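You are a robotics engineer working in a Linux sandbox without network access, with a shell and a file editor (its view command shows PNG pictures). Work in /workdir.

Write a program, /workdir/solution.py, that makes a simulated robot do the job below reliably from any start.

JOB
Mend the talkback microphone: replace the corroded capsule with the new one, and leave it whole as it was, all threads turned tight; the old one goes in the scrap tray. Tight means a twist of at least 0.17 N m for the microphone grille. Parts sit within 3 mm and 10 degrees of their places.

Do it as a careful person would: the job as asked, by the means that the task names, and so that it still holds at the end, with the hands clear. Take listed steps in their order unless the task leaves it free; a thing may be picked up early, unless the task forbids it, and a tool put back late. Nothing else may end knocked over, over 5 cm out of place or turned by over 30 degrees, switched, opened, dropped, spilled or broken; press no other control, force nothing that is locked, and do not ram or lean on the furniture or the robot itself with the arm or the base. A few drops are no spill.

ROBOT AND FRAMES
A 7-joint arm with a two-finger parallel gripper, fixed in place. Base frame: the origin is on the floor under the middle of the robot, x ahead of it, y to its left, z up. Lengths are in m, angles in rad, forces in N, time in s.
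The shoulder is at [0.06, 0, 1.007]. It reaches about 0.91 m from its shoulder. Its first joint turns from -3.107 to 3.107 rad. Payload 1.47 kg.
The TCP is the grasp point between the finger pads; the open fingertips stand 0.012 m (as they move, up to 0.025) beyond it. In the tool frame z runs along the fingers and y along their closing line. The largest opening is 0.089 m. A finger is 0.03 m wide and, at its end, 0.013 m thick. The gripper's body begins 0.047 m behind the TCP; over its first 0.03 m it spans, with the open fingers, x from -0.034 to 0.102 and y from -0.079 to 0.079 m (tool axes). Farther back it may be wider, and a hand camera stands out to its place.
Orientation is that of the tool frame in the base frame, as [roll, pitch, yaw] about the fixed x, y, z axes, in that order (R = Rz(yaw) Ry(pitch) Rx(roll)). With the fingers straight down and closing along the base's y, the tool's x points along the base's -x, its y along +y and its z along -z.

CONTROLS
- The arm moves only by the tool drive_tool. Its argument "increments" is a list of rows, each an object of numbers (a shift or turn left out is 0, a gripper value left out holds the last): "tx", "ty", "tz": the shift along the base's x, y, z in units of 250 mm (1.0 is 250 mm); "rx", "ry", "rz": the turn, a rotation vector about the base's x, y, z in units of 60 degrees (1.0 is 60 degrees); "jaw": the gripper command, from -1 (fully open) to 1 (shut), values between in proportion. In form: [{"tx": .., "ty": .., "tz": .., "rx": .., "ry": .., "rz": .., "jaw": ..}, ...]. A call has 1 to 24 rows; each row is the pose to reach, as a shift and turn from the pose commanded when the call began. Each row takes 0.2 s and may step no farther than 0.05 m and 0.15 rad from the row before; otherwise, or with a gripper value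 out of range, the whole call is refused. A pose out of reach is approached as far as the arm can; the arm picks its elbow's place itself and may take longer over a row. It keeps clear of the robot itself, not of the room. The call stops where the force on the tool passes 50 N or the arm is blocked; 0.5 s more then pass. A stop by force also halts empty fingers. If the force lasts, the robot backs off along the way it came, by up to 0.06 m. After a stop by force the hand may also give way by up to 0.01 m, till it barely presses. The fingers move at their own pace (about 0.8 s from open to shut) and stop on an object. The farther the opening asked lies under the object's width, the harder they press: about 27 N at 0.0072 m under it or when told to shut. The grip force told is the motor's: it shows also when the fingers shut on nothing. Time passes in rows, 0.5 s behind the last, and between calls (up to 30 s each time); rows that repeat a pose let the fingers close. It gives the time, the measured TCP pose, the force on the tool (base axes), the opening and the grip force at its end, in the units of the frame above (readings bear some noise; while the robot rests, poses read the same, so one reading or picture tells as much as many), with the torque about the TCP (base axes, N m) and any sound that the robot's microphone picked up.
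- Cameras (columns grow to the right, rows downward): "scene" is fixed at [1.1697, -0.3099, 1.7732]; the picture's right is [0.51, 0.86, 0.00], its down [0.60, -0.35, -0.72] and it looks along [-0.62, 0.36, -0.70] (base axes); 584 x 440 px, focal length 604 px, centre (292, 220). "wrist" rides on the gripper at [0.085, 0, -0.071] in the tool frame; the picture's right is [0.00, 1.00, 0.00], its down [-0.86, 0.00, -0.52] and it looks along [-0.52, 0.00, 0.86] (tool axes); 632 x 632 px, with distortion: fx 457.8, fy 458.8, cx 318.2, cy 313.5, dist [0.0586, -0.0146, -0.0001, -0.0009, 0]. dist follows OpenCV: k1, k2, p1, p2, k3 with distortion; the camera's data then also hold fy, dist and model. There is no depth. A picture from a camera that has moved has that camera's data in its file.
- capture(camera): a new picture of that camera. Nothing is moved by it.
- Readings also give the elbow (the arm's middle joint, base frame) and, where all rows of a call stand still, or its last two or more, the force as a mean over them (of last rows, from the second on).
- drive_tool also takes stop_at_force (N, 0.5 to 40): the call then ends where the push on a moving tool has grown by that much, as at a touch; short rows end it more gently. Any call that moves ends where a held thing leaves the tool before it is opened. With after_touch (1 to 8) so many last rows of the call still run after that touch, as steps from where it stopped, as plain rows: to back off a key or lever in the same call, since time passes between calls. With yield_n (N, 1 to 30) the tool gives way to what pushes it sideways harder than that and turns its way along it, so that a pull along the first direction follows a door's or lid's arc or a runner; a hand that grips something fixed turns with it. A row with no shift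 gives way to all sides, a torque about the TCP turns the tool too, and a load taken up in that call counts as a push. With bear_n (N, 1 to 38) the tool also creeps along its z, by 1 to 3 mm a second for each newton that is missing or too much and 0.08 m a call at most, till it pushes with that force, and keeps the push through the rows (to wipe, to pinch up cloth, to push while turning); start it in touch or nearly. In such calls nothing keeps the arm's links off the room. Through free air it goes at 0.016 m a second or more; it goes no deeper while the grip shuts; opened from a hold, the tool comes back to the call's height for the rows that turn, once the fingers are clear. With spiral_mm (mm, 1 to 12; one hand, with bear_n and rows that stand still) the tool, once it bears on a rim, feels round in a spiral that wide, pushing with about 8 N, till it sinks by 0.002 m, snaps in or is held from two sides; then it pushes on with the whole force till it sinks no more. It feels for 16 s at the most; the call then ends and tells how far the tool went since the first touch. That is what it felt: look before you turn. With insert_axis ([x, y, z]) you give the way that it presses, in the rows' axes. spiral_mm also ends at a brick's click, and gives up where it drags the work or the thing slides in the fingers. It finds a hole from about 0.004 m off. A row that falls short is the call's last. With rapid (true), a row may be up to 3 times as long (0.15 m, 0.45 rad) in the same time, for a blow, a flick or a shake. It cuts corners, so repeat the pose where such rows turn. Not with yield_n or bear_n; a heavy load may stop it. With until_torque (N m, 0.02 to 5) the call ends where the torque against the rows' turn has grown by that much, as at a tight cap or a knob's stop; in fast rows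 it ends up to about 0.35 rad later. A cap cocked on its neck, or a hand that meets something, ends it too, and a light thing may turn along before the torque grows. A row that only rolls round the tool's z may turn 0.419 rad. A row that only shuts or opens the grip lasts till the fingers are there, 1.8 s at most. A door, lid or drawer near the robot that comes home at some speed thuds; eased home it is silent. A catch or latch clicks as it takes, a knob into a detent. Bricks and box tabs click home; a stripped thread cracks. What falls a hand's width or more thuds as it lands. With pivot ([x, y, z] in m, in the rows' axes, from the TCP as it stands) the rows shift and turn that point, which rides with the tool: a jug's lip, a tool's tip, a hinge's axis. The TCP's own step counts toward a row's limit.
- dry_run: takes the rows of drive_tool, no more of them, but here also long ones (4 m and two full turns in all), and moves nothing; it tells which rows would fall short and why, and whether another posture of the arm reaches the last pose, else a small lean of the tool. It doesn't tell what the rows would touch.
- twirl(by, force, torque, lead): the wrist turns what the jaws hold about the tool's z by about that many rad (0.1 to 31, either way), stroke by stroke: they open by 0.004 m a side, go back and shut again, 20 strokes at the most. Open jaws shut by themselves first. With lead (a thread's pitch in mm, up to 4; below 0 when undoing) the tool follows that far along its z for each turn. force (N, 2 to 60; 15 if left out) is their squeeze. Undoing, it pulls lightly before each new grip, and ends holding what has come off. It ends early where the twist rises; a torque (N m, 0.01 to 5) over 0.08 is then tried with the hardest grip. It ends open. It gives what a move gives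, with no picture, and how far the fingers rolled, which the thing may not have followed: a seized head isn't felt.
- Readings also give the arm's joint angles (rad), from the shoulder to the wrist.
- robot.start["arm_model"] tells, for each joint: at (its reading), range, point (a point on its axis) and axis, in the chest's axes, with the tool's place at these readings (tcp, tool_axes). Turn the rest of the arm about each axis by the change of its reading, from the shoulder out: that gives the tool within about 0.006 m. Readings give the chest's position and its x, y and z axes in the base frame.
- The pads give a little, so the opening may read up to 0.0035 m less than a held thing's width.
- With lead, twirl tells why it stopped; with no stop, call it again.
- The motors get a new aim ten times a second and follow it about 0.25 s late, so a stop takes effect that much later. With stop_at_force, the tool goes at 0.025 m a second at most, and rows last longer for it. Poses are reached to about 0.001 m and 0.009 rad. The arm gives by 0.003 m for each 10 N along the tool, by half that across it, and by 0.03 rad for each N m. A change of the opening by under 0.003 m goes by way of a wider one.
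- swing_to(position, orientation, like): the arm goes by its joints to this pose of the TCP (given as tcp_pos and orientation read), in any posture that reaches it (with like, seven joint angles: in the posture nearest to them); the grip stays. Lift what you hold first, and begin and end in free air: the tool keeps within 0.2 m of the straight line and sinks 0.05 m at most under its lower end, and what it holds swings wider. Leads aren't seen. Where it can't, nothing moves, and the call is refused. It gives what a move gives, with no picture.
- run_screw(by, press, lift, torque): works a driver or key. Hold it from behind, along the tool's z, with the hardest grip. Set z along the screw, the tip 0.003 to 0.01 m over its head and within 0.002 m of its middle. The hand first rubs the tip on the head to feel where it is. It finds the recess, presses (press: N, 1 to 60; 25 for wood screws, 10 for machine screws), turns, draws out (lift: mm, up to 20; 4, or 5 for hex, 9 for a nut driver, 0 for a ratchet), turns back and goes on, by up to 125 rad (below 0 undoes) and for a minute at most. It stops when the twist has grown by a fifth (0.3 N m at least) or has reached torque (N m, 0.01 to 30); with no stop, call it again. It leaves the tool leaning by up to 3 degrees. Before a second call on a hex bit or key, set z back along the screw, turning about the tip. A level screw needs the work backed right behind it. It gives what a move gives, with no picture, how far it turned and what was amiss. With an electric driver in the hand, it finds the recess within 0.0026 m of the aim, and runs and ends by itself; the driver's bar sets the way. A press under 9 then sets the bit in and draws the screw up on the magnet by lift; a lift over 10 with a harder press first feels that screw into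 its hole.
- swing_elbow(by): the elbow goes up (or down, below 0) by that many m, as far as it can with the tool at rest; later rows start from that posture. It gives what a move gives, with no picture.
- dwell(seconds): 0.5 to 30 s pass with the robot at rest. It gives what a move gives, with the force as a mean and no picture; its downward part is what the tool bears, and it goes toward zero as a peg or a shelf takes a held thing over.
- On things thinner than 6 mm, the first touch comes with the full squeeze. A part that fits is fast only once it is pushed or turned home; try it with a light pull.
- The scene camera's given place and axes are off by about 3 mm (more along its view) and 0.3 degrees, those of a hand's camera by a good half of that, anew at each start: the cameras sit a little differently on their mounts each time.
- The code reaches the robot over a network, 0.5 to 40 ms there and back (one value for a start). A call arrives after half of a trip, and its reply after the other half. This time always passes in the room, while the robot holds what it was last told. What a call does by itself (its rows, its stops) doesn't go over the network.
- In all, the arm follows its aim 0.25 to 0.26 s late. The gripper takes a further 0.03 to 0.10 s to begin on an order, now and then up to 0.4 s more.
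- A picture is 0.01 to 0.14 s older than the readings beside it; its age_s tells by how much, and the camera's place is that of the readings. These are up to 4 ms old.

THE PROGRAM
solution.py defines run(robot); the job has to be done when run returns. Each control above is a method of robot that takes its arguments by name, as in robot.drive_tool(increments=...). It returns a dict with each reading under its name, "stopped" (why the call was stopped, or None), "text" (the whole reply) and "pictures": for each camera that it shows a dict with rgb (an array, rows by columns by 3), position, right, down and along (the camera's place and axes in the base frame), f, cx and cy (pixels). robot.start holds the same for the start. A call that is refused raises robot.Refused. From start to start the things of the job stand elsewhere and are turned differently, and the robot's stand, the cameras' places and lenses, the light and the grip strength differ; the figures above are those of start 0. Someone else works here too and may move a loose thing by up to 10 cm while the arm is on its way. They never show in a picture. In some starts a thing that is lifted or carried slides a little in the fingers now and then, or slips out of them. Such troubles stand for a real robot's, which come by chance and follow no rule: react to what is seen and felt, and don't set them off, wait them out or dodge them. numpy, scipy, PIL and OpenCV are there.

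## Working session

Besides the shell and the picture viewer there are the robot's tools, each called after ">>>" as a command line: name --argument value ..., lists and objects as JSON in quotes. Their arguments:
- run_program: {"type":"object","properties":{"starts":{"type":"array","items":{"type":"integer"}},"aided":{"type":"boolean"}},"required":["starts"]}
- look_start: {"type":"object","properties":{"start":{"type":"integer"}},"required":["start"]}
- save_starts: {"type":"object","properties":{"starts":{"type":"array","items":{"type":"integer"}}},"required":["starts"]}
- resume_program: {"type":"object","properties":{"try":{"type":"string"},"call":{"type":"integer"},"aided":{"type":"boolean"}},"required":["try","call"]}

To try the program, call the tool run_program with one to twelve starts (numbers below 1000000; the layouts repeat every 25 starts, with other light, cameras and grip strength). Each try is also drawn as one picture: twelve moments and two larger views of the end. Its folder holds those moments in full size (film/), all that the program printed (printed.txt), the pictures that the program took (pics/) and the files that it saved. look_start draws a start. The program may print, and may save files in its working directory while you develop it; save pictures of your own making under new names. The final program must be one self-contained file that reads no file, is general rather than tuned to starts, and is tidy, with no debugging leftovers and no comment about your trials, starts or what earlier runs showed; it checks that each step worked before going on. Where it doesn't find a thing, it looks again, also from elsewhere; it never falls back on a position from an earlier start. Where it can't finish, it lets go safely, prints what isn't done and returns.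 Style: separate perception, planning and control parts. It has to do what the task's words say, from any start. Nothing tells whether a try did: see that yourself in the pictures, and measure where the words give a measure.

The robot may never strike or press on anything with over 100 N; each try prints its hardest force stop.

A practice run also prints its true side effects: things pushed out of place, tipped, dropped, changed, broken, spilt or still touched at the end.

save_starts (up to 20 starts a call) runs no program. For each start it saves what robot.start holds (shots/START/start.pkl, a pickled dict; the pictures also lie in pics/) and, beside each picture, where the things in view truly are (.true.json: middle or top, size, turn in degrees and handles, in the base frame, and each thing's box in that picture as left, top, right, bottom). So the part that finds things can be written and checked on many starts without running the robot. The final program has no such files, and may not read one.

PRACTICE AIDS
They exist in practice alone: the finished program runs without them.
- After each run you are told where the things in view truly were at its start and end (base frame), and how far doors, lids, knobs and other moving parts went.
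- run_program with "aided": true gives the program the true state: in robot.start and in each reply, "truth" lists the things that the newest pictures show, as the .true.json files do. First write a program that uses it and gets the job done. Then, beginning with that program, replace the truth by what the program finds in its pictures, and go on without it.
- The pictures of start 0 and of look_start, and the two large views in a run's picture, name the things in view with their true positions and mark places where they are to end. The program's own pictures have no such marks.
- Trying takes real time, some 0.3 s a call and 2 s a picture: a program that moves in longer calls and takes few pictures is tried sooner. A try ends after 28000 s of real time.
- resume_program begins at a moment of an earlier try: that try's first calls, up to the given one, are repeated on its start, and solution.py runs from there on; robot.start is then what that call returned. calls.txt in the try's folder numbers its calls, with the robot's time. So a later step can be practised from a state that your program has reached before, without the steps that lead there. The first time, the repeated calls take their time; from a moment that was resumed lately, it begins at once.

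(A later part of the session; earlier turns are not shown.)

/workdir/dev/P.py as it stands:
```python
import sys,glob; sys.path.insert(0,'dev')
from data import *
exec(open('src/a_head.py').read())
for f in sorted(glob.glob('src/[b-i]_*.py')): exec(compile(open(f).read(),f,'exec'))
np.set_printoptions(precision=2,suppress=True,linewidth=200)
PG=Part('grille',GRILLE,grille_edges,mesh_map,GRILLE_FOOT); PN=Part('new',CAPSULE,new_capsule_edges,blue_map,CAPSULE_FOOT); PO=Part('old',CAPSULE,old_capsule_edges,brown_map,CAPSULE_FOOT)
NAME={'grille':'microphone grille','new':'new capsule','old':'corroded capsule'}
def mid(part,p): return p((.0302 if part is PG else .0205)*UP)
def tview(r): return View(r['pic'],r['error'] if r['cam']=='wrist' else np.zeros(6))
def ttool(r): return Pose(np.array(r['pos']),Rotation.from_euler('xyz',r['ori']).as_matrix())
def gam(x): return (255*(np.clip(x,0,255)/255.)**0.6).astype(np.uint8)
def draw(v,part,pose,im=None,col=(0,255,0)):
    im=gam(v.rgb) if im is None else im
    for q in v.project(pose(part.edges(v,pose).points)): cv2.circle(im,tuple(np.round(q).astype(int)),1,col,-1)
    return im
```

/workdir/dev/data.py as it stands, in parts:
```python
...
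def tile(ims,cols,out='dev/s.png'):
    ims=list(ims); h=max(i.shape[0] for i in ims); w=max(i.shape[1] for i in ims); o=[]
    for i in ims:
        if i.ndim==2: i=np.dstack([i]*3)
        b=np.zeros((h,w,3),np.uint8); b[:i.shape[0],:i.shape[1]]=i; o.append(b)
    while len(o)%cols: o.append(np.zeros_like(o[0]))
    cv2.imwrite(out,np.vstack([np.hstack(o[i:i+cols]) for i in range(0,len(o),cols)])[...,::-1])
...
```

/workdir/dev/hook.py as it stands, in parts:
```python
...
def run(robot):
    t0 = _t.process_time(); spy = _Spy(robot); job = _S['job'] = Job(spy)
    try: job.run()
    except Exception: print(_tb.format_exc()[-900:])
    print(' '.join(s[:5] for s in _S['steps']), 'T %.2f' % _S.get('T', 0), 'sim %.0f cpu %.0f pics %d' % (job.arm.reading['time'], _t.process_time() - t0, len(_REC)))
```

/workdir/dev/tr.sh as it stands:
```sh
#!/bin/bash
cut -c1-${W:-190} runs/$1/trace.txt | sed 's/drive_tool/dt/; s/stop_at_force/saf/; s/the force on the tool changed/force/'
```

>>> run_program --starts '[14,18,22,15,23,24]' --aided true

```text
start 14: the program ran to its end; ended at 538 s after 361 calls; force stops 0; side effects: none; picture: runs/019_start14/film.png
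truly, at the start (base frame, m): talkback microphone middle [0.659, 0.255, 0.812], turned -82.0 degrees; new capsule middle [0.59, 0.418, 0.786], turned -103.0 degrees; microphone grille middle [0.659, 0.255, 0.884], turned -82.0 degrees; talk scrap top [0.596, 0.068, 0.764], turned -91.0 degrees
truly, at the end (base frame, m): talkback microphone middle [0.641, 0.281, 0.812], turned 120.0 degrees; microphone grille middle [0.641, 0.281, 0.884], turned 3.0 degrees; corroded capsule middle [0.599, 0.069, 0.784], turned 110.0 degrees; talk scrap top [0.596, 0.068, 0.764], turned -91.0 degrees; white capsule block middle [0.59, 0.418, 0.767], turned -123.0 degrees; scrap tray middle [0.596, 0.068, 0.773], turned -91.0 degrees; tester key middle [0.938, 0.315, 0.782], slid to -0.0 (shut 0.0, open 0.002); duster middle [0.912, 0.142, 0.76]; battery tester middle [0.95, 0.34, 0.775], turned 0.0 degrees; charger switch middle [0.928, 0.528, 0.789], turned to -12.0 degrees (shut -12.0, open 12.0)
truly, parts that move: tester key slides from 0 (shut) to 2 (open) mm: -0 at the start, -0 to -0 on the way, -0 at the end; charger switch turns from -12 (shut) to 12 (open) degrees: -12 at the start, -12 to -12 on the way, -12 at the end; spring contact slides from 0 (shut) to 3 (open) mm: -0 at the start, -0 to -0 on the way, -0 at the end
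Trouble: something holds the hand back
Trouble: the part slipped out of the fingers
Trouble: the grille does not turn: stopped in row 13: the held thing left the tool; the commanded pose is now the measured one
surve take_ searc take_ take_ scrap plug_ put_o screw T 0.25 sim 538 cpu 26 pics 27

start 18: the program ran to its end; ended at 314 s after 187 calls; force stops 0; side effects: none; picture: runs/019_start18/film.png
truly, at the start (base frame, m): talkback microphone middle [0.641, -0.324, 0.812], turned -132.0 degrees; new capsule middle [0.822, -0.289, 0.786], turned -80.0 degrees; microphone grille middle [0.641, -0.324, 0.884], turned -132.0 degrees; talk scrap top [0.522, -0.437, 0.764], turned -130.0 degrees; scrap tray middle [0.522, -0.437, 0.773], turned -130.0 degrees
truly, at the end (base frame, m): talkback microphone middle [0.642, -0.324, 0.812], turned -132.0 degrees; new capsule middle [0.822, -0.289, 0.786], turned -80.0 degrees; microphone grille middle [0.688, -0.216, 0.79], turned -44.0 degrees; corroded capsule middle [0.526, -0.432, 0.784], turned -161.0 degrees; talk scrap top [0.522, -0.437, 0.764], turned -130.0 degrees; white capsule block middle [0.822, -0.289, 0.767], turned -100.0 degrees; spring contact middle [0.916, -0.463, 0.787], slid to -0.0 (shut 0.0, open 0.003); charger switch middle [1.029, -0.353, 0.789], turned to -12.0 degrees (shut -12.0, open 12.0); spring contact middle [1.053, -0.367, 0.793], slid to -0.0 (shut 0.0, open 0.003); tester key middle [0.886, -0.511, 0.782], slid to -0.0 (shut 0.0, open 0.002); spring contact middle [1.075, -0.346, 0.793], slid to -0.0 (shut 0.0, open 0.003); battery tester middle [0.912, -0.502, 0.775], turned -45.0 degrees; spring contact middle [1.096, -0.325, 0.793], slid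 to -0.0 (shut 0.0, open 0.003); battery charger middle [1.103, -0.353, 0.778], turned -45.0 degrees; scrap tray middle [0.522, -0.437, 0.773], turned -130.0 degrees; duster middle [0.745, -0.615, 0.76]
truly, parts that move: tester key slides from 0 (shut) to 2 (open) mm: -0 at the start, -0 to -0 on the way, -0 at the end; spring contact slides from 0 (shut) to 3 (open) mm: -0 at the start, -0 to -0 on the way, -0 at the end; charger switch turns from -12 (shut) to 12 (open) degrees: -12 at the start, -12 to -12 on the way, -12 at the end
Trouble: the new capsule does not show clearly
Trouble: the new capsule does not show clearly
Trouble: there is no way to take the new capsule
Trouble: there is no way to take the new capsule
Trouble: there is no way to take the new capsule
Trouble: there is no way to take the new capsule
Trouble: there is no way to take the new capsule
Trouble: there is no way to take the new capsule
Not done: the new capsule is not fitted.
Not done: the grille is not screwed on tight.
surve take_ scrap plug_ searc plug_ searc stand stand stand stand stand stand T 0.01 sim 314 cpu 36 pics 21

start 22: the program ran to its end; ended at 431 s after 278 calls; force stops 0; side effects: none; picture: runs/019_start22/film.png
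truly, at the start (base frame, m): talkback microphone middle [0.69, 0.262, 0.812], turned -83.0 degrees; new capsule middle [0.618, 0.415, 0.786], turned -47.0 degrees; microphone grille middle [0.69, 0.262, 0.884], turned -83.0 degrees; talk scrap top [0.625, 0.095, 0.764], turned -68.0 degrees; scrap tray middle [0.625, 0.095, 0.773], turned -68.0 degrees
truly, at the end (base frame, m): talkback microphone middle [0.69, 0.262, 0.812], turned -83.0 degrees; microphone grille middle [0.69, 0.262, 0.884], turned 65.0 degrees; corroded capsule middle [0.624, 0.098, 0.784], turned -134.0 degrees; talk scrap top [0.625, 0.095, 0.764], turned -68.0 degrees; white capsule block middle [0.618, 0.415, 0.767], turned -67.0 degrees; scrap tray middle [0.625, 0.095, 0.773], turned -68.0 degrees; duster middle [0.912, 0.142, 0.76]; battery tester middle [0.95, 0.34, 0.775], turned 0.0 degrees; charger switch middle [0.928, 0.528, 0.789], turned to -12.0 degrees (shut -12.0, open 12.0)
truly, parts that move: tester key slides from 0 (shut) to 2 (open) mm: -0 at the start, -0 to -0 on the way, -0 at the end; charger switch turns from -12 (shut) to 12 (open) degrees: -12 at the start, -12 to -12 on the way, -12 at the end; spring contact slides from 0 (shut) to 3 (open) mm: -0 at the start, -0 to -0 on the way, -0 at the end
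Trouble: the grille does not go down to its thread
surve take_ scrap plug_ put_o put_o screw T 0.26 sim 431 cpu 28 pics 25

start 15: the program ran to its end; ended at 428 s after 287 calls; force stops 0; side effects: none; picture: runs/019_start15/film.png
truly, at the start (base frame, m): talkback microphone middle [0.21, 0.531, 0.812], turned -33.0 degrees; new capsule middle [0.151, 0.649, 0.786], turned -14.0 degrees; microphone grille middle [0.21, 0.531, 0.884], turned -33.0 degrees; talk scrap top [0.346, 0.398, 0.764], turned -30.0 degrees; scrap tray middle [0.346, 0.398, 0.773], turned -30.0 degrees
truly, at the end (base frame, m): talkback microphone middle [0.21, 0.531, 0.812], turned -33.0 degrees; microphone grille middle [0.21, 0.531, 0.884], turned 40.0 degrees; corroded capsule middle [0.347, 0.402, 0.784], turned -53.0 degrees; talk scrap top [0.347, 0.399, 0.764], turned -30.0 degrees; white capsule block middle [0.151, 0.649, 0.767], turned -34.0 degrees; scrap tray middle [0.347, 0.399, 0.773], turned -30.0 degrees; tester key middle [0.405, 0.78, 0.782], slid to -0.0 (shut 0.0, open 0.002); duster middle [0.509, 0.639, 0.76]; battery tester middle [0.396, 0.806, 0.775], turned 45.0 degrees
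truly, parts that move: spring contact slides from 0 (shut) to 3 (open) mm: -0 at the start, -0 to -0 on the way, -0 at the end; tester key slides from 0 (shut) to 2 (open) mm: -0 at the start, -0 to -0 on the way, -0 at the end; charger switch turns from -12 (shut) to 12 (open) degrees: -12 at the start, -12 to -12 on the way, -12 at the end
Trouble: the grille is not where it was
surve take_ scrap plug_ put_o searc put_o screw T 0.24 sim 428 cpu 28 pics 24

start 23: the program ran to its end; ended at 343 s after 231 calls; force stops 0; side effects: none; picture: runs/019_start23/film.png
truly, at the start (base frame, m): talkback microphone middle [0.567, 0.166, 0.812], turned -70.0 degrees; new capsule middle [0.623, 0.301, 0.786], turned -79.0 degrees; microphone grille middle [0.567, 0.166, 0.884], turned -70.0 degrees; talk scrap top [0.59, 0.004, 0.764], turned -88.0 degrees; scrap tray middle [0.59, 0.004, 0.773], turned -88.0 degrees
truly, at the end (base frame, m): talkback microphone middle [0.567, 0.167, 0.812], turned -70.0 degrees; microphone grille middle [0.567, 0.167, 0.884], turned 29.0 degrees; corroded capsule middle [0.593, 0.007, 0.784], turned -90.0 degrees; talk scrap top [0.59, 0.004, 0.764], turned -88.0 degrees; white capsule block middle [0.623, 0.301, 0.767], turned -99.0 degrees; scrap tray middle [0.59, 0.004, 0.773], turned -88.0 degrees; tester key middle [0.888, 0.215, 0.782], slid to -0.0 (shut 0.0, open 0.002); duster middle [0.862, 0.042, 0.76]; battery tester middle [0.9, 0.24, 0.775], turned 0.0 degrees; charger switch middle [0.878, 0.428, 0.789], turned to -12.0 degrees (shut -12.0, open 12.0)
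truly, parts that move: tester key slides from 0 (shut) to 2 (open) mm: -0 at the start, -0 to -0 on the way, -0 at the end; charger switch turns from -12 (shut) to 12 (open) degrees: -12 at the start, -12 to -12 on the way, -12 at the end; spring contact slides from 0 (shut) to 3 (open) mm: -0 at the start, -0 to -0 on the way, -0 at the end
surve take_ scrap plug_ put_o screw T 0.26 sim 343 cpu 19 pics 20

start 24: the program ran to its end; ended at 389 s after 257 calls; force stops 0; side effects: none; picture: runs/019_start24/film.png
truly, at the start (base frame, m): talkback microphone middle [0.505, 0.277, 0.812], turned -76.0 degrees; new capsule middle [0.424, 0.42, 0.786], turned -56.0 degrees; microphone grille middle [0.505, 0.277, 0.884], turned -76.0 degrees; talk scrap top [0.481, 0.122, 0.764], turned -113.0 degrees; scrap tray middle [0.481, 0.122, 0.773], turned -113.0 degrees; white capsule block middle [0.424, 0.42, 0.767], turned -76.0 degrees
truly, at the end (base frame, m): talkback microphone middle [0.505, 0.277, 0.812], turned -77.0 degrees; microphone grille middle [0.505, 0.277, 0.884], turned -39.0 degrees; corroded capsule middle [0.483, 0.126, 0.784], turned -102.0 degrees; talk scrap top [0.482, 0.123, 0.764], turned -113.0 degrees; scrap tray middle [0.482, 0.123, 0.773], turned -113.0 degrees; white capsule block middle [0.424, 0.42, 0.767], turned -76.0 degrees
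truly, parts that move: spring contact slides from 0 (shut) to 3 (open) mm: -0 at the start, -0 to -0 on the way, -0 at the end; tester key slides from 0 (shut) to 2 (open) mm: -0 at the start, -0 to -0 on the way, -0 at the end; charger switch turns from -12 (shut) to 12 (open) degrees: -12 at the start, -12 to -12 on the way, -12 at the end
Trouble: the part slipped out of the fingers
surve take_ scrap plug_ put_o searc put_o screw T 0.26 sim 389 cpu 27 pics 24
```

```bash
cd /workdir && W=190 dev/tr.sh 019_start14 | sed -n 1,135p
```

```text
== survey
   1 dt 1  [ 234.9  443.2 1064.6] roll 5.09 lean 0.00 F [0.4, 0.6, -0.4] Tz -0.02 w 0.0889   
   pic 2
   3 swing_to 0 {'position': [0.5382653835681455, 0.20411325993284873, 1.1], 'like': [0.40337587031641325, 0.1, 0.0, 1.6, 0.0, 1.5, -2.5415926535897935], 'orientation': [3.141592653589793, 0
   pic 3
 > calibrate
   13 dt 16  [ 620.6  238.4 1100. ] roll 4.06 lean -0.00 F [1.0, 0.4, 0.6] Tz 0.04 w 0.0889 [ 0.4  0.6 -0.1  0.9  0.   1.7]  
   18 dt 22 {'saf': 8} [646.5 250.9 996.5] roll 4.06 lean 0.01 F [-0.3, -0.3, -0.9] Tz -0.01 w 0.0889 [ 0.4  0.6 -0.   1.1  0.   1.4]  
   21 dt 10 {'saf': 8} [657.1 256.8 949.2] roll 4.06 lean 0.01 F [-0.6, 0.5, -0.2] Tz 0.0 w 0.0889 [ 0.4  0.7 -0.   1.1  0.   1.3]  
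   pic 4
 > sight_microphone
 < sight_microphone [658.9 253.9] err [-0.1 -1.1] cal [0. 0. 0. 0. 0. 0.]
   28 dt 22  [659.6 253.7 950. ] roll 1.62 lean 0.00 F [-0.2, 0.2, -0.2] Tz 0.04 w 0.0889 [ 0.7  0.7 -0.4  1.1  0.3  1.3]  
   30 dt 6  [659.1 253.6 949.2] roll 0.92 lean 0.00 F [-0.5, -0.1, 1.0] Tz 0.0 w 0.0889 [ 0.7  0.7 -0.6  1.1  0.4  1.4]  
   30 dt 1 {'saf': 8} [659.4 253.9 949.5] roll 0.91 lean -0.01 F [0.7, 0.7, -0.5] Tz 0.01 w 0.0889   
   pic 5
 > sight_microphone
 < sight_microphone [658.6 255.8] err [-0.4  0.8] cal [0. 0. 0. 0. 0. 0.]
 < calibrate [658.8 254.9] err [-0.2 -0.1] cal [-0.4 -0.5 -0.9  0.4 -0.2 -0. ]
== take_off grille
   33 dt 2  [659.  254.5 950.1] roll 1.00 lean 0.01 F [-1.2, -0.3, -0.1] Tz 0.0 w 0.0889   
   34 dt 1 {'saf': 8} [658.8 254.6 949.8] roll 0.99 lean -0.00 F [-0.1, 0.9, -1.2] Tz 0.03 w 0.0889   
   pic 6
 > sight_microphone
 < sight_microphone [658.7 255. ] err [-0.3 -0. ] cal [-0.4 -0.5 -0.9  0.4 -0.2 -0. ]
   36 dt 1  [658.9 254.6 949.8] roll 0.99 lean -0.00 F [-0.4, 0.1, -0.3] Tz 0.0 w 0.0647   
   38 dt 5  [658.  255.2 948.8] roll 0.55 lean -0.00 F [-0.1, 0.0, -0.5] Tz 0.04 w 0.0647 [ 0.8  0.8 -0.6  1.1  0.4  1.4]  
   39 dt 2 {'saf': 8} [659.3 254.9 941.4] roll 0.55 lean 0.00 F [0.2, 0.3, 0.2] Tz -0.01 w 0.0647   
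   41 dt 10 {'saf': 6} [658.5 256.  895.7] roll 0.55 lean 0.00 F [1.7, 0.4, 0.2] Tz -0.03 w 0.0647 [ 0.8  0.8 -0.6  1.2  0.4  1.2]  
   42 dt 1  [659.2 253.7 896.5] roll 0.55 lean 0.00 F [0.8, -0.7, -0.7] Tz 0.01 w 0.0647   
   43 dt 1  [658.5 254.7 896.3] roll 0.55 lean 0.00 F [0.2, -0.1, -0.4] Tz 0.01 w 0.0647   
   44 dt 1  [659.5 255.4 896.8] roll 0.55 lean -0.00 F [3.9, 0.0, 0.8] Tz 0.01 w 0.0483   
   46 dt 3 {'bear_n': 6} [659.5 255.4 896.8] roll 0.55 lean 0.00 F [0.9, -0.7, 5.9] Tz 0.0 w 0.0483   
   49 dt 13 {'bear_n': 6} [659.9 254.3 897.6] roll 5.73 lean 0.01 F [1.7, -0.3, 5.8] Tz -0.01 w 0.0483 [ 0.2  0.7  0.4  1.3 -0.3  1.2]  
   50 dt 1  [659.8 254.3 897.5] roll 5.73 lean 0.01 F [0.2, 0.7, 0.7] Tz 0.02 w 0.065   
   54 dt 13  [658.9 254.9 892.8] roll 0.55 lean 0.00 F [0.4, 0.3, -0.6] Tz -0.03 w 0.065 [ 0.7  0.8 -0.5  1.3  0.4  1.2]  
   54 dt 1  [657.7 255.5 896.4] roll 0.55 lean 0.00 F [-0.5, 0.3, -0.6] Tz 0.04 w 0.065   
   55 dt 1  [658.8 255.4 896.1] roll 0.55 lean 0.00 F [0.0, -0.2, -0.4] Tz 0.0 w 0.065   
   57 dt 1  [659.2 255.4 896.5] roll 0.55 lean -0.01 F [-0.8, -0.3, 1.4] Tz -0.04 w 0.049   
   58 dt 3 {'bear_n': 6} [659.2 255.4 896.4] roll 0.55 lean -0.01 F [-2.9, -0.1, 7.3] Tz -0.01 w 0.049   
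   61 dt 13 {'bear_n': 6} [658.9 254.6 897.1] roll 5.73 lean 0.00 F [-1.3, -1.2, 5.1] Tz -0.03 w 0.0481 [ 0.1  0.7  0.4  1.3 -0.3  1.2]  
   63 dt 1  [658.9 254.6 897. ] roll 5.73 lean 0.00 F [-0.6, 0.3, -1.1] Tz 0.02 w 0.0653   
   66 dt 13  [658.5 255.6 893.5] roll 0.55 lean -0.00 F [0.0, -0.7, -1.2] Tz 0.02 w 0.0653 [ 0.7  0.7 -0.5  1.3  0.3  1.2]  
   67 dt 1  [658.5 254.7 895. ] roll 0.55 lean -0.00 F [-0.9, -0.6, 0.2] Tz -0.01 w 0.0653   
   68 dt 1  [658.8 254.8 895.4] roll 0.55 lean 0.00 F [0.3, -0.3, 0.5] Tz -0.01 w 0.0492   
   70 dt 3 {'bear_n': 6} [658.8 254.8 895.4] roll 0.55 lean 0.00 F [-3.5, -1.1, 7.1] Tz -0.03 w 0.0492   
   73 dt 13 {'bear_n': 6} [658.9 254.7 895.8] roll 5.73 lean 0.00 F [-3.1, -1.7, 7.1] Tz -0.06 w 0.0489 [ 0.1  0.7  0.5  1.3 -0.3  1.2]  
   75 dt 1  [658.9 254.7 895.8] roll 5.73 lean 0.00 F [-0.3, -0.6, -0.4] Tz 0.03 w 0.0654   
   78 dt 13  [658.6 254.9 891.2] roll 0.55 lean -0.00 F [0.0, 0.8, -0.5] Tz -0.01 w 0.0654 [ 0.7  0.7 -0.4  1.3  0.3  1.2]  
   78 dt 1  [659.8 254.9 896.8] roll 0.56 lean -0.00 F [-0.2, 0.3, -1.0] Tz 0.02 w 0.0654   
   79 dt 1  [658.2 254.9 896.3] roll 0.56 lean 0.00 F [-0.5, 0.0, 0.6] Tz -0.05 w 0.0654   
   81 dt 1  [658.7 254.5 896. ] roll 0.56 lean 0.00 F [-0.5, 0.3, 0.4] Tz -0.02 w 0.0492   
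   82 dt 3 {'bear_n': 6} [658.7 254.5 896. ] roll 0.56 lean 0.01 F [-3.1, -1.8, 7.0] Tz -0.07 w 0.0492   
   86 dt 13 {'bear_n': 6} [658.9 254.9 896.4] roll 5.73 lean 0.01 F [-3.0, -2.4, 6.4] Tz -0.04 w 0.0492 [ 0.1  0.8  0.5  1.3 -0.4  1.2]  
   86 dt 1  [658.9 254.9 896.4] roll 5.73 lean 0.01 F [-3.4, -1.4, 4.3] Tz -0.01 w 0.0492   
   88 dt 6 {'saf': 20} [658.4 255.1 906.2] roll 5.73 lean 0.00 F [0.2, 0.5, -0.3] Tz -0.01 w 0.0492 [ 0.1  0.7  0.5  1.2 -0.4  1.3]  
   wrench [-0.1 -0.  -0.6] -0.030
   92 dt 8 {'saf': 9} [658.9 254.2 929.1] roll 5.73 lean 0.00 F [-0.2, -0.6, -0.1] Tz 0.02 w 0.042 [ 0.1  0.7  0.5  1.2 -0.4  1.3]  stopped in row 6: the force on the tool 
 !  take_off something holds the hand back
   93 dt 5 {'saf': 12} [658.6 255.  949.4] roll 5.73 lean 0.00 F [0.3, 0.3, -0.8] Tz 0.02 w 0.042 [ 0.1  0.7  0.5  1.1 -0.4  1.4]  
   95 dt 7  [623.7 280.9 950.1] roll 5.67 lean 0.00 F [-1.6, 1.1, 0.4] Tz -0.01 w 0.0 [ 0.1  0.6  0.6  1.3 -0.3  1.3] pop stopped in row 5: the held thing left the tool; the commande
   96 dt 1  [625.8 279.4 950.3] roll 5.67 lean 0.00 F [0.6, 0.3, -0.3] Tz -0.01 w 0.0148   
== search grille
   97 dt 1  [625.8 279.4 950.3] roll 5.67 lean 0.00 F [0.4, 0.3, 0.2] Tz -0.03 w 0.0886   
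   99 dt 3  [657.8 255.5 950.6] roll 5.70 lean 0.00 F [0.7, -0.8, 0.3] Tz -0.01 w 0.0886   
   99 dt 1 {'saf': 8} [658.8 254.9 949.6] roll 5.70 lean 0.00 F [-0.2, 1.2, 0.0] Tz -0.02 w 0.0886   
   pic 7
 > sight_microphone
 < sight_microphone [658.7 254.4] err [-0.3  0.4] cal [-0.4 -0.5 -0.9  0.4 -0.2 -0. ]
 < search at [659. 255. 857.] tilt 0.2 err [-0.3  0.6  0.3] tilt* 0 dyaw 76
== take_off grille
   102 dt 2  [658.8 254.7 949.6] roll 5.71 lean -0.01 F [-0.3, 0.3, 0.1] Tz 0.03 w 0.0886   
   103 dt 1 {'saf': 8} [658.9 254.7 949.6] roll 5.71 lean -0.01 F [0.1, -0.4, -0.1] Tz 0.01 w 0.0886   
   pic 8
 > sight_microphone
 < sight_microphone [658.7 254.3] err [-0.3  0.3] cal [-0.4 -0.5 -0.9  0.4 -0.2 -0. ]
   105 dt 1  [658.9 254.1 948.9] roll 5.71 lean 0.00 F [-0.3, 0.4, -0.4] Tz 0.0 w 0.0648   
   110 dt 22  [658.6 253.8 949.2] roll 3.19 lean -0.00 F [-0.9, -0.7, 0.6] Tz 0.01 w 0.0648 [ 0.3  0.7  0.1  1.1 -0.1  1.3]  
   115 dt 22  [658.7 253.7 948.5] roll 0.55 lean -0.00 F [0.7, 0.2, 0.1] Tz -0.01 w 0.0648 [ 0.6  0.7 -0.3  1.1  0.2  1.3]  
   116 dt 2 {'saf': 8} [659.  255.3 941.4] roll 0.55 lean -0.00 F [-0.3, -0.1, 0.5] Tz 0.01 w 0.0648   
   119 dt 10 {'saf': 6} [658.  254.1 895.8] roll 0.55 lean -0.00 F [0.9, -0.9, -0.3] Tz 0.01 w 0.0648 [ 0.6  0.7 -0.3  1.3  0.2  1.2]  
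   119 dt 1  [659.2 254.1 895.6] roll 0.55 lean -0.01 F [-0.3, 0.4, 0.6] Tz 0.01 w 0.0648   
   121 dt 1  [659.2 254.3 896.1] roll 0.55 lean -0.01 F [0.0, 1.3, -0.2] Tz 0.03 w 0.0488   
   122 dt 3 {'bear_n': 6} [659.2 254.3 896.1] roll 0.55 lean -0.00 F [-3.6, -1.7, 6.7] Tz 0.02 w 0.0488   
   126 dt 13 {'bear_n': 6} [658.3 257.6 878. ] roll 5.73 lean -0.00 F [3.1, 4.3, 1.3] Tz -0.19 w 0.0474 [ 0.   0.8  0.6  1.3 -0.4  1.2]  
   128 dt 1  [658.3 257.7 878. ] roll 5.73 lean -0.00 F [-0.3, 0.2, 0.2] Tz 0.01 w 0.0647   
   131 dt 13  [658.5 255.1 876.5] roll 0.54 lean -0.01 F [0.1, 0.1, 0.2] Tz 0.0 w 0.0647 [ 0.6  0.7 -0.3  1.3  0.2  1.2]  
   132 dt 2  [658.8 253.6 896.6] roll 0.56 lean 0.01 F [-0.5, 0.1, -0.4] Tz -0.03 w 0.0647   
   133 dt 1  [658.9 253.  896.2] roll 0.56 lean 0.00 F [-0.2, 0.4, 0.5] Tz 0.0 w 0.0647   
   133 dt 1  [658.8 253.9 894.9] roll 0.56 lean 0.00 F [-0.2, 0.5, -0.6] Tz 0.01 w 0.0647   
   135 dt 1  [655.9 257.7 895.9] roll 0.55 lean -0.00 F [-6.8, 2.9, 1.2] Tz -0.01 w 0.0488   
   136 dt 3 {'bear_n': 6} [655.9 257.7 895.8] roll 0.55 lean -0.00 F [-9.0, 2.2, 5.3] Tz -0.04 w 0.0488   
   140 dt 13 {'bear_n': 6} [665.6 249.  888.1] roll 5.36 lean 0.01 F [4.2, -3.4, -3.4] Tz -0.03 w 0.0001 [ 0.1  0.8  0.5  1.3 -0.4  1.2]  stopped in row 13: the held thing left the t
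 !  take_off the grille does not turn: stopped in row 13: the held thing left the tool; the commanded pose is now the measured one
   142 dt 1  [666.6 247.1 887.3] roll 5.37 lean 0.01 F [0.7, -2.9, 0.9] Tz -0.01 w 0.0146   
   145 dt 12 {'saf': 12} [664.1 253.2 950.7] roll 5.36 lean 0.01 F [-0.5, -0.2, -0.6] Tz 0.01 w 0.0146 [ 0.1  0.7  0.5  1.1 -0.3  1.4]  
== take_off grille
   147 dt 4  [614.5 270.3 960.8] roll 5.42 lean 0.20 F [-0.5, -0.1, 0.3] Tz -0.01 w 0.0146 [ 0.1  0.5  0.5  1.6 -0.4  1.1]  
   148 dt 3 {'saf': 8} [614.8 270.6 948.7] roll 5.42 lean 0.20 F [-0.3, -0.8, 0.0] Tz 0.01 w 0.0146   
   pic 9
 > sight_microphone
   152 dt 10  [ 537.9  203.4 1099.9] roll 5.68 lean 0.00 F [0.4, -0.3, 1.6] Tz -0.01 w 0.0146 [-0.1  0.2  0.6  1.5 -0.1  1.5]  
   152 dt 1 {'saf': 8} [ 539.6  203.6 1100. ] roll 5.69 lean -0.01 F [-0.6, 0.1, -0.1] Tz 0.0 w 0.0146   
   pic 10
 < sight_microphone [641.2 281.8] err [0.2 0.8] cal [-0.4 -0.5 -0.9  0.4 -0.2 -0. ]
   157 dt 5  [ 595.2  282.1 1100.8] roll 5.75 lean 0.20 F [1.3, 0.7, -0.5] Tz 0.04 w 0.0146 [ 0.1  0.4  0.6  1.3 -0.3  1.4]  
   162 dt 22 {'saf': 8} [593.4 281.6 991.7] roll 5.76 lean 0.20 F [-0.5, 0.3, 0.9] Tz -0.02 w 0.0146 [ 0.   0.4  0.6  1.6 -0.4  1.1]  
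   164 dt 9 {'saf': 8} [593.2 281.8 948.6] roll 5.76 lean 0.20 F [-0.1, -0.2, -1.0] Tz -0.02 w 0.0146 [ 0.   0.4  0.6  1.7 -0.4  1. ]  
   pic 11
 > sight_microphone
 < sight_microphone [640.6 281.3] err [-0.4  0.3] cal [-0.4 -0.5 -0.9  0.4 -0.2 -0. ]
   167 dt 1  [593.2 281.9 948.5] roll 5.76 lean 0.20 F [-0.1, 0.0, 0.1] Tz 0.01 w 0.0649   
   172 dt 22  [615.1 281.2 958.2] roll 3.34 lean 0.11 F [-1.3, -0.2, 0.2] Tz 0.0 w 0.0649 [ 0.4  0.7  0.2  1.1 -0.1  1.5]  
   177 dt 22  [638.3 281.3 958.8] roll 0.78 lean 0.01 F [0.1, 0.3, 1.5] Tz 0.03 w 0.0649 [ 0.6  0.6 -0.2  1.2  0.1  1.3]  
   178 dt 2  [640.8 281.2 958.3] roll 0.55 lean 0.00 F [0.2, 0.8, 0.9] Tz -0.01 w 0.0649   
   179 dt 4 {'saf': 8} [640.7 281.3 940.6] roll 0.55 lean -0.00 F [0.6, 0.4, -0.2] Tz -0.01 w 0.0649 [ 0.6  0.7 -0.3  1.2  0.2  1.3]  
   182 dt 9 {'saf': 6} [640.1 281.3 896.2] roll 0.55 lean -0.00 F [0.4, -0.1, -0.1] Tz 0.02 w 0.0649 [ 0.6  0.7 -0.3  1.3  0.2  1.2]  
   183 dt 1  [640.6 280.9 896.4] roll 0.55 lean -0.00 F [0.4, -0.1, 0.5] Tz 0.01 w 0.0497   
   184 dt 3 {'bear_n': 6} [640.6 280.9 896.4] roll 0.55 lean -0.00 F [-3.8, -1.4, 7.7] Tz -0.01 w 0.0497   
   188 dt 13 {'bear_n': 6} [640.8 281.2 896.2] roll 5.73 lean 0.00 F [-2.8, -2.0, 6.3] Tz -0.03 w 0.0497 [ 0.   0.8  0.6  1.3 -0.4  1.2]  
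   189 dt 1  [640.6 281.2 896.2] roll 5.74 lean 0.00 F [0.1, 0.2, -0.4] Tz 0.0 w 0.0657   
   192 dt 13  [640.6 280.6 891.5] roll 0.54 lean -0.00 F [0.2, -0.3, 0.2] Tz 0.0 w 0.0657 [ 0.6  0.7 -0.3  1.3  0.2  1.2]  
   193 dt 1  [640.2 282.3 895.7] roll 0.55 lean -0.00 F [-0.3, -0.3, -0.1] Tz 0.01 w 0.0657   
   194 dt 1  [640.2 280.6 895.5] roll 0.55 lean 0.00 F [0.3, 1.4, 0.2] Tz 0.01 w 0.0657   
   194 dt 1  [641.4 282.  896.7] roll 0.55 lean -0.00 F [-0.8, -0.7, 0.2] Tz -0.02 w 0.0657   
   195 dt 1  [640.2 281.4 895.7] roll 0.55 lean 0.00 F [0.4, 0.7, -0.3] Tz 0.05 w 0.0657   
   197 dt 1  [640.4 281.2 896. ] roll 0.55 lean 0.00 F [0.2, -0.3, -0.5] Tz -0.01 w 0.0491   
   198 dt 3 {'bear_n': 6} [641.1 281.3 896.4] roll 0.55 lean 0.01 F [-2.5, -1.4, 7.0] Tz -0.04 w 0.0491   
   202 dt 13 {'bear_n': 6} [641.3 281.3 896.1] roll 5.73 lean 0.00 F [-2.2, -2.2, 6.9] Tz -0.02 w 0.0491 [ 0.1  0.8  0.6  1.3 -0.4  1.2]  
   203 dt 1  [641.2 281.2 896. ] roll 5.74 lean -0.00 F [0.2, 0.3, 0.2] Tz -0.02 w 0.0653   
   206 dt 13  [640.4 281.1 889.8] roll 0.55 lean 0.00 F [0.7, -0.3, 0.3] Tz 0.0 w 0.0653 [ 0.7  0.7 -0.3  1.3  0.2  1.2]  
   207 dt 1  [641.  280.7 896.9] roll 0.55 lean -0.00 F [0.2, 0.8, -0.2] Tz -0.02 w 0.0653   
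   208 dt 1  [641.  281.6 896. ] roll 0.55 lean -0.01 F [-0.1, -0.5, -0.5] Tz -0.05 w 0.0653   
   209 dt 1  [641.2 281.1 896.2] roll 0.55 lean 0.00 F [0.1, -1.0, -1.2] Tz 0.02 w 0.0489   
   210 dt 3 {'bear_n': 6} [641.3 281.2 896.2] roll 0.55 lean 0.01 F [-0.9, -0.3, 5.7] Tz 0.03 w 0.0489   
```

```bash
cd /workdir && cat > dev/t5.py <<'E'
exec(open('dev/P.py').read())
rs=run('runs/019_start14')
ims=[]
for k in (6,7,8,9,11):
    r=rs[k-2]; ims.append(gam(tview(r).rgb)[100:500,116:516]); print(k,[(t['name'],t['centre'],t.get('yaw'),t.get('tilt')) for t in r['truth'] if 'centre' in t and t['name'] in ('talkback microphone','microphone grille','corroded capsule')])
tile(ims,3)
E
python3 dev/t5.py; ls runs/019_start14/film | head -20
```

```text
6 [('talkback microphone', [0.659, 0.255, 0.812], -82.0, 0), ('microphone grille', [0.659, 0.255, 0.884], -82.0, 0)]
7 [('talkback microphone', [0.659, 0.254, 0.812], -82.0, 0), ('microphone grille', [0.659, 0.254, 0.887], 14.0, 0)]
8 [('talkback microphone', [0.659, 0.254, 0.812], -82.0, 0), ('microphone grille', [0.659, 0.254, 0.887], 14.0, 0)]
9 [('talkback microphone', [0.641, 0.281, 0.812], 120.0, 0), ('microphone grille', [0.641, 0.281, 0.887], 143.0, 0)]
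11 [('talkback microphone', [0.641, 0.281, 0.812], 120.0, 0), ('microphone grille', [0.641, 0.281, 0.887], 143.0, 0)]
00_0s.png
01_28s.png
02_50s.png
03_81s.png
04_103s.png
05_133s.png
06_172s.png
07_214s.png
08_269s.png
09_353s.png
10_439s.png
11_538s.png
```

View /workdir/dev/s.png

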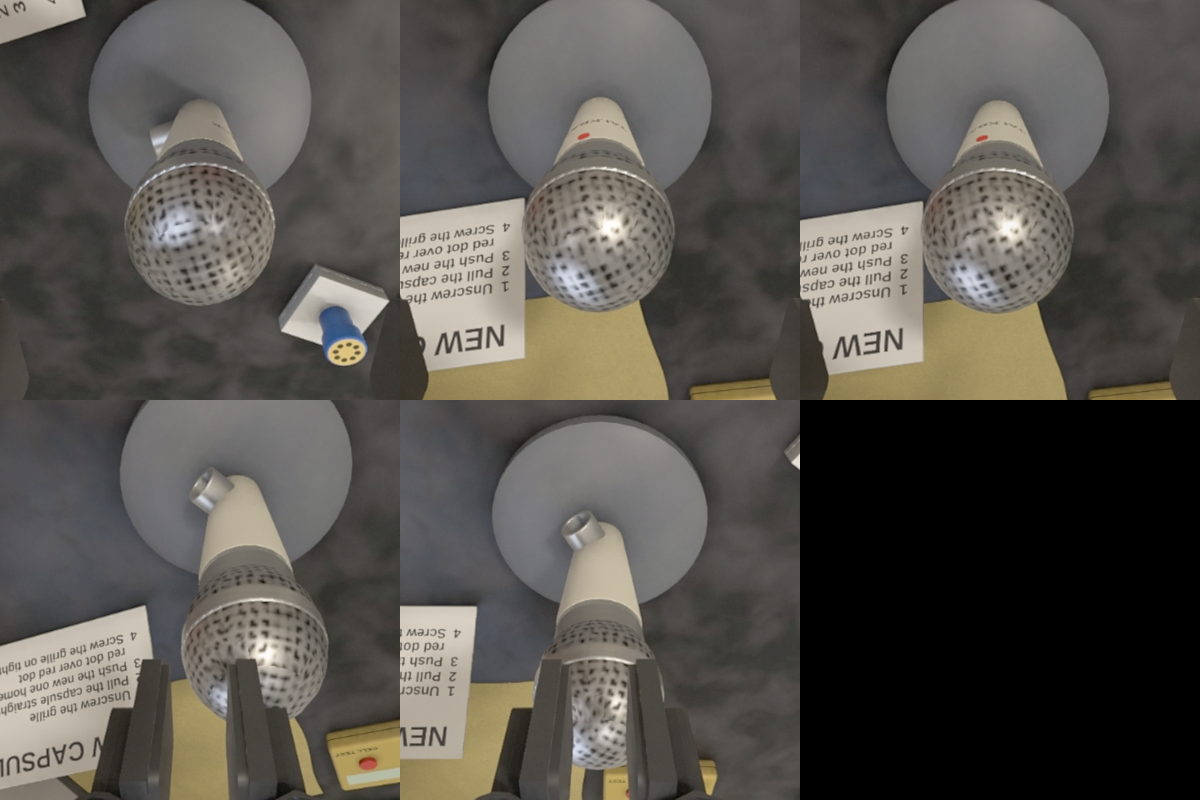

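```bash
cd /workdir && grep -n "" runs/019_start14/calls.txt | sed -n '50,100p' | cut -c1-170
```

```text
50:50 78.4 s drive_tool
51:51 79.3 s drive_tool
52:52 80.9 s drive_tool
53:53 82.0 s drive_tool
54:54 85.6 s drive_tool
55:55 86.3 s drive_tool
56:56 88.0 s drive_tool
57:57 89.1 s dwell
58:58 90.1 s dwell
59:59 91.8 s drive_tool
60:60 93.3 s drive_tool
61:61 93.6 s dry_run
62:62 95.1 s drive_tool
63:63 96.0 s drive_tool
64:64 97.3 s drive_tool
65:65 97.5 s dry_run
66:66 98.6 s drive_tool
67:67 99.3 s drive_tool
68:68 100.4 s dwell
69:69 100.4 s capture
70:70 101.1 s dry_run
71:71 102.0 s drive_tool
72:72 102.8 s drive_tool
73:73 103.8 s dwell
74:74 103.8 s capture
75:75 105.1 s drive_tool
76:76 105.2 s dry_run
77:77 110.2 s drive_tool
78:78 115.2 s drive_tool
79:79 116.1 s drive_tool
80:80 118.7 s drive_tool
81:81 119.4 s drive_tool
82:82 121.0 s drive_tool
83:83 122.2 s drive_tool
84:84 126.2 s drive_tool
85:85 127.8 s drive_tool
86:86 130.9 s drive_tool
87:87 131.8 s drive_tool
88:88 132.6 s drive_tool
89:89 133.3 s drive_tool
90:90 134.9 s drive_tool
91:91 136.1 s drive_tool
92:92 139.7 s drive_tool
93:93 141.6 s drive_tool
94:94 144.7 s drive_tool
95:95 145.3 s dry_run
96:96 146.8 s drive_tool
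97:97 147.9 s drive_tool
98:98 149.0 s dwell
99:99 149.0 s capture
100:100 149.1 s dry_run
```

```bash
cd /workdir && python3 - <<'E'
import cv2,numpy as np
ims=[cv2.imread(f'runs/019_start14/film/{n}.png') for n in ('04_103s','05_133s','06_172s')]
print(ims[0].shape)
cv2.imwrite('dev/s.png',np.hstack(ims))
E
```

```text
(400, 640, 3)
```

View /workdir/dev/s.png

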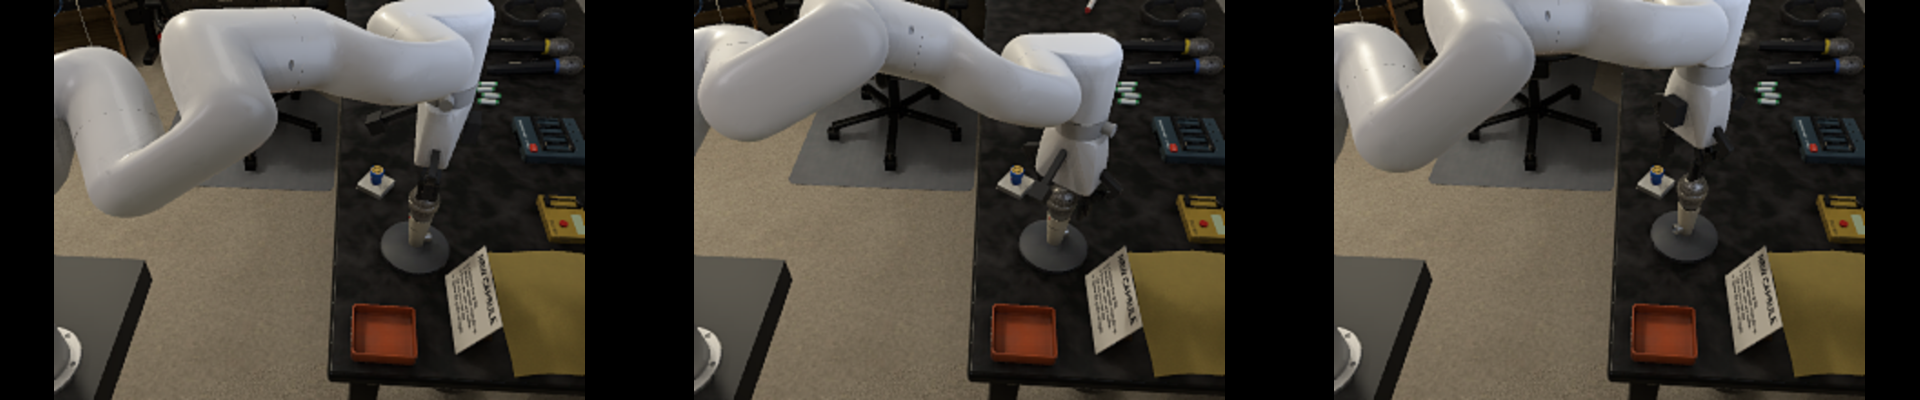

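```bash
cd /workdir && cat > solution.py <<'E'
import numpy as np
def run(robot):
    def show(tag,r):
        c=robot.capture(camera='wrist')
        print(tag,np.round(np.array(r['tcp_pos'])*1000,1),'F',r['force'],'T',r['wrist_torque'],'w',r['gripper_width'],r.get('grip_force'),r.get('heard'),r['stopped'],[(t['name'][:6],t['centre'],t.get('yaw'),t.get('tilt')) for t in c['truth'] if t['name'] in ('talkback microphone','microphone grille','corroded capsule')])
    show('s',robot.start)
    for k in range(6):
        show(k,robot.drive_tool(increments=[{'rz':.38*j} for j in (1,2)],bear_n=6))
E
```

```text
(no output)
```

>>> resume_program --try "019_start14" --call 83 --aided true

```text
start 14: the program ran to its end; ended at 132 s after 13 calls; force stops 0; side effects: talk grille is still touched; picture: runs/020_start14/film.png
truly, at the start (base frame, m): talkback microphone middle [0.659, 0.255, 0.812], turned -82.0 degrees; new capsule middle [0.59, 0.418, 0.786], turned -103.0 degrees; microphone grille middle [0.659, 0.255, 0.884], turned -82.0 degrees; talk scrap top [0.596, 0.068, 0.764], turned -91.0 degrees
truly, at the end (base frame, m): talkback microphone middle [0.658, 0.255, 0.812], turned -78.0 degrees; new capsule middle [0.59, 0.418, 0.786], turned -103.0 degrees; microphone grille middle [0.658, 0.255, 0.887], turned -7.0 degrees; talk scrap top [0.596, 0.068, 0.764], turned -91.0 degrees; white capsule block middle [0.59, 0.418, 0.767], turned -123.0 degrees; scrap tray middle [0.596, 0.068, 0.773], turned -91.0 degrees; duster middle [0.912, 0.142, 0.76]; tester key middle [0.938, 0.315, 0.782], slid to -0.0 (shut 0.0, open 0.002); battery tester middle [0.95, 0.34, 0.775], turned 0.0 degrees; charger switch middle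 [0.928, 0.528, 0.789], turned to -12.0 degrees (shut -12.0, open 12.0)
truly, parts that move: tester key slides from 0 (shut) to 2 (open) mm: -0 at the start, -0 to -0 on the way, -0 at the end; charger switch turns from -12 (shut) to 12 (open) degrees: -12 at the start, -12 to -12 on the way, -12 at the end
s [658.5 253.9 895.7] F [-2.0, -2.3, 4.9] T [-0.03, 0.07, 0.02] w 0.0493 27.7 None None [('talkba', [0.659, 0.254, 0.812], -82.0, 0), ('microp', [0.659, 0.254, 0.887], -13.0, 0)]
0 [658.4 255.  892.3] F [1.9, -0.1, 0.0] T [0.04, -0.2, -0.16] w 0.0487 26.3 None None [('talkba', [0.659, 0.254, 0.812], -82.0, 0), ('microp', [0.659, 0.254, 0.887], -10.0, 0)]
1 [658.  254.9 889.4] F [1.6, 1.7, 2.0] T [0.06, 0.03, -0.09] w 0.0493 26.4 None None [('talkba', [0.658, 0.255, 0.812], -81.0, 0), ('microp', [0.658, 0.255, 0.887], -9.0, 0)]
2 [658.2 254.6 886.4] F [0.5, 0.4, 1.5] T [-0.03, 0.01, -0.33] w 0.0484 27.4 None None [('talkba', [0.658, 0.255, 0.812], -79.0, 0), ('microp', [0.658, 0.255, 0.887], -8.0, 0)]
3 [658.2 254.3 883.6] F [-0.8, -0.4, 3.0] T [0.04, 0.01, -0.28] w 0.0492 25.3 None None [('talkba', [0.658, 0.255, 0.812], -79.0, 0), ('microp', [0.658, 0.255, 0.887], -7.0, 0)]
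4 [658.5 254.  880.6] F [-0.2, 0.1, 2.5] T [-0.01, 0.01, -0.37] w 0.0485 26.9 None None [('talkba', [0.658, 0.255, 0.812], -79.0, 0), ('microp', [0.658, 0.255, 0.887], -7.0, 0)]
5 [657.8 254.7 877.9] F [-0.7, 0.6, 2.5] T [0.02, 0.01, -0.22] w 0.0494 26.3 None None [('talkba', [0.658, 0.255, 0.812], -78.0, 0), ('microp', [0.658, 0.255, 0.887], -7.0, 0)]
```

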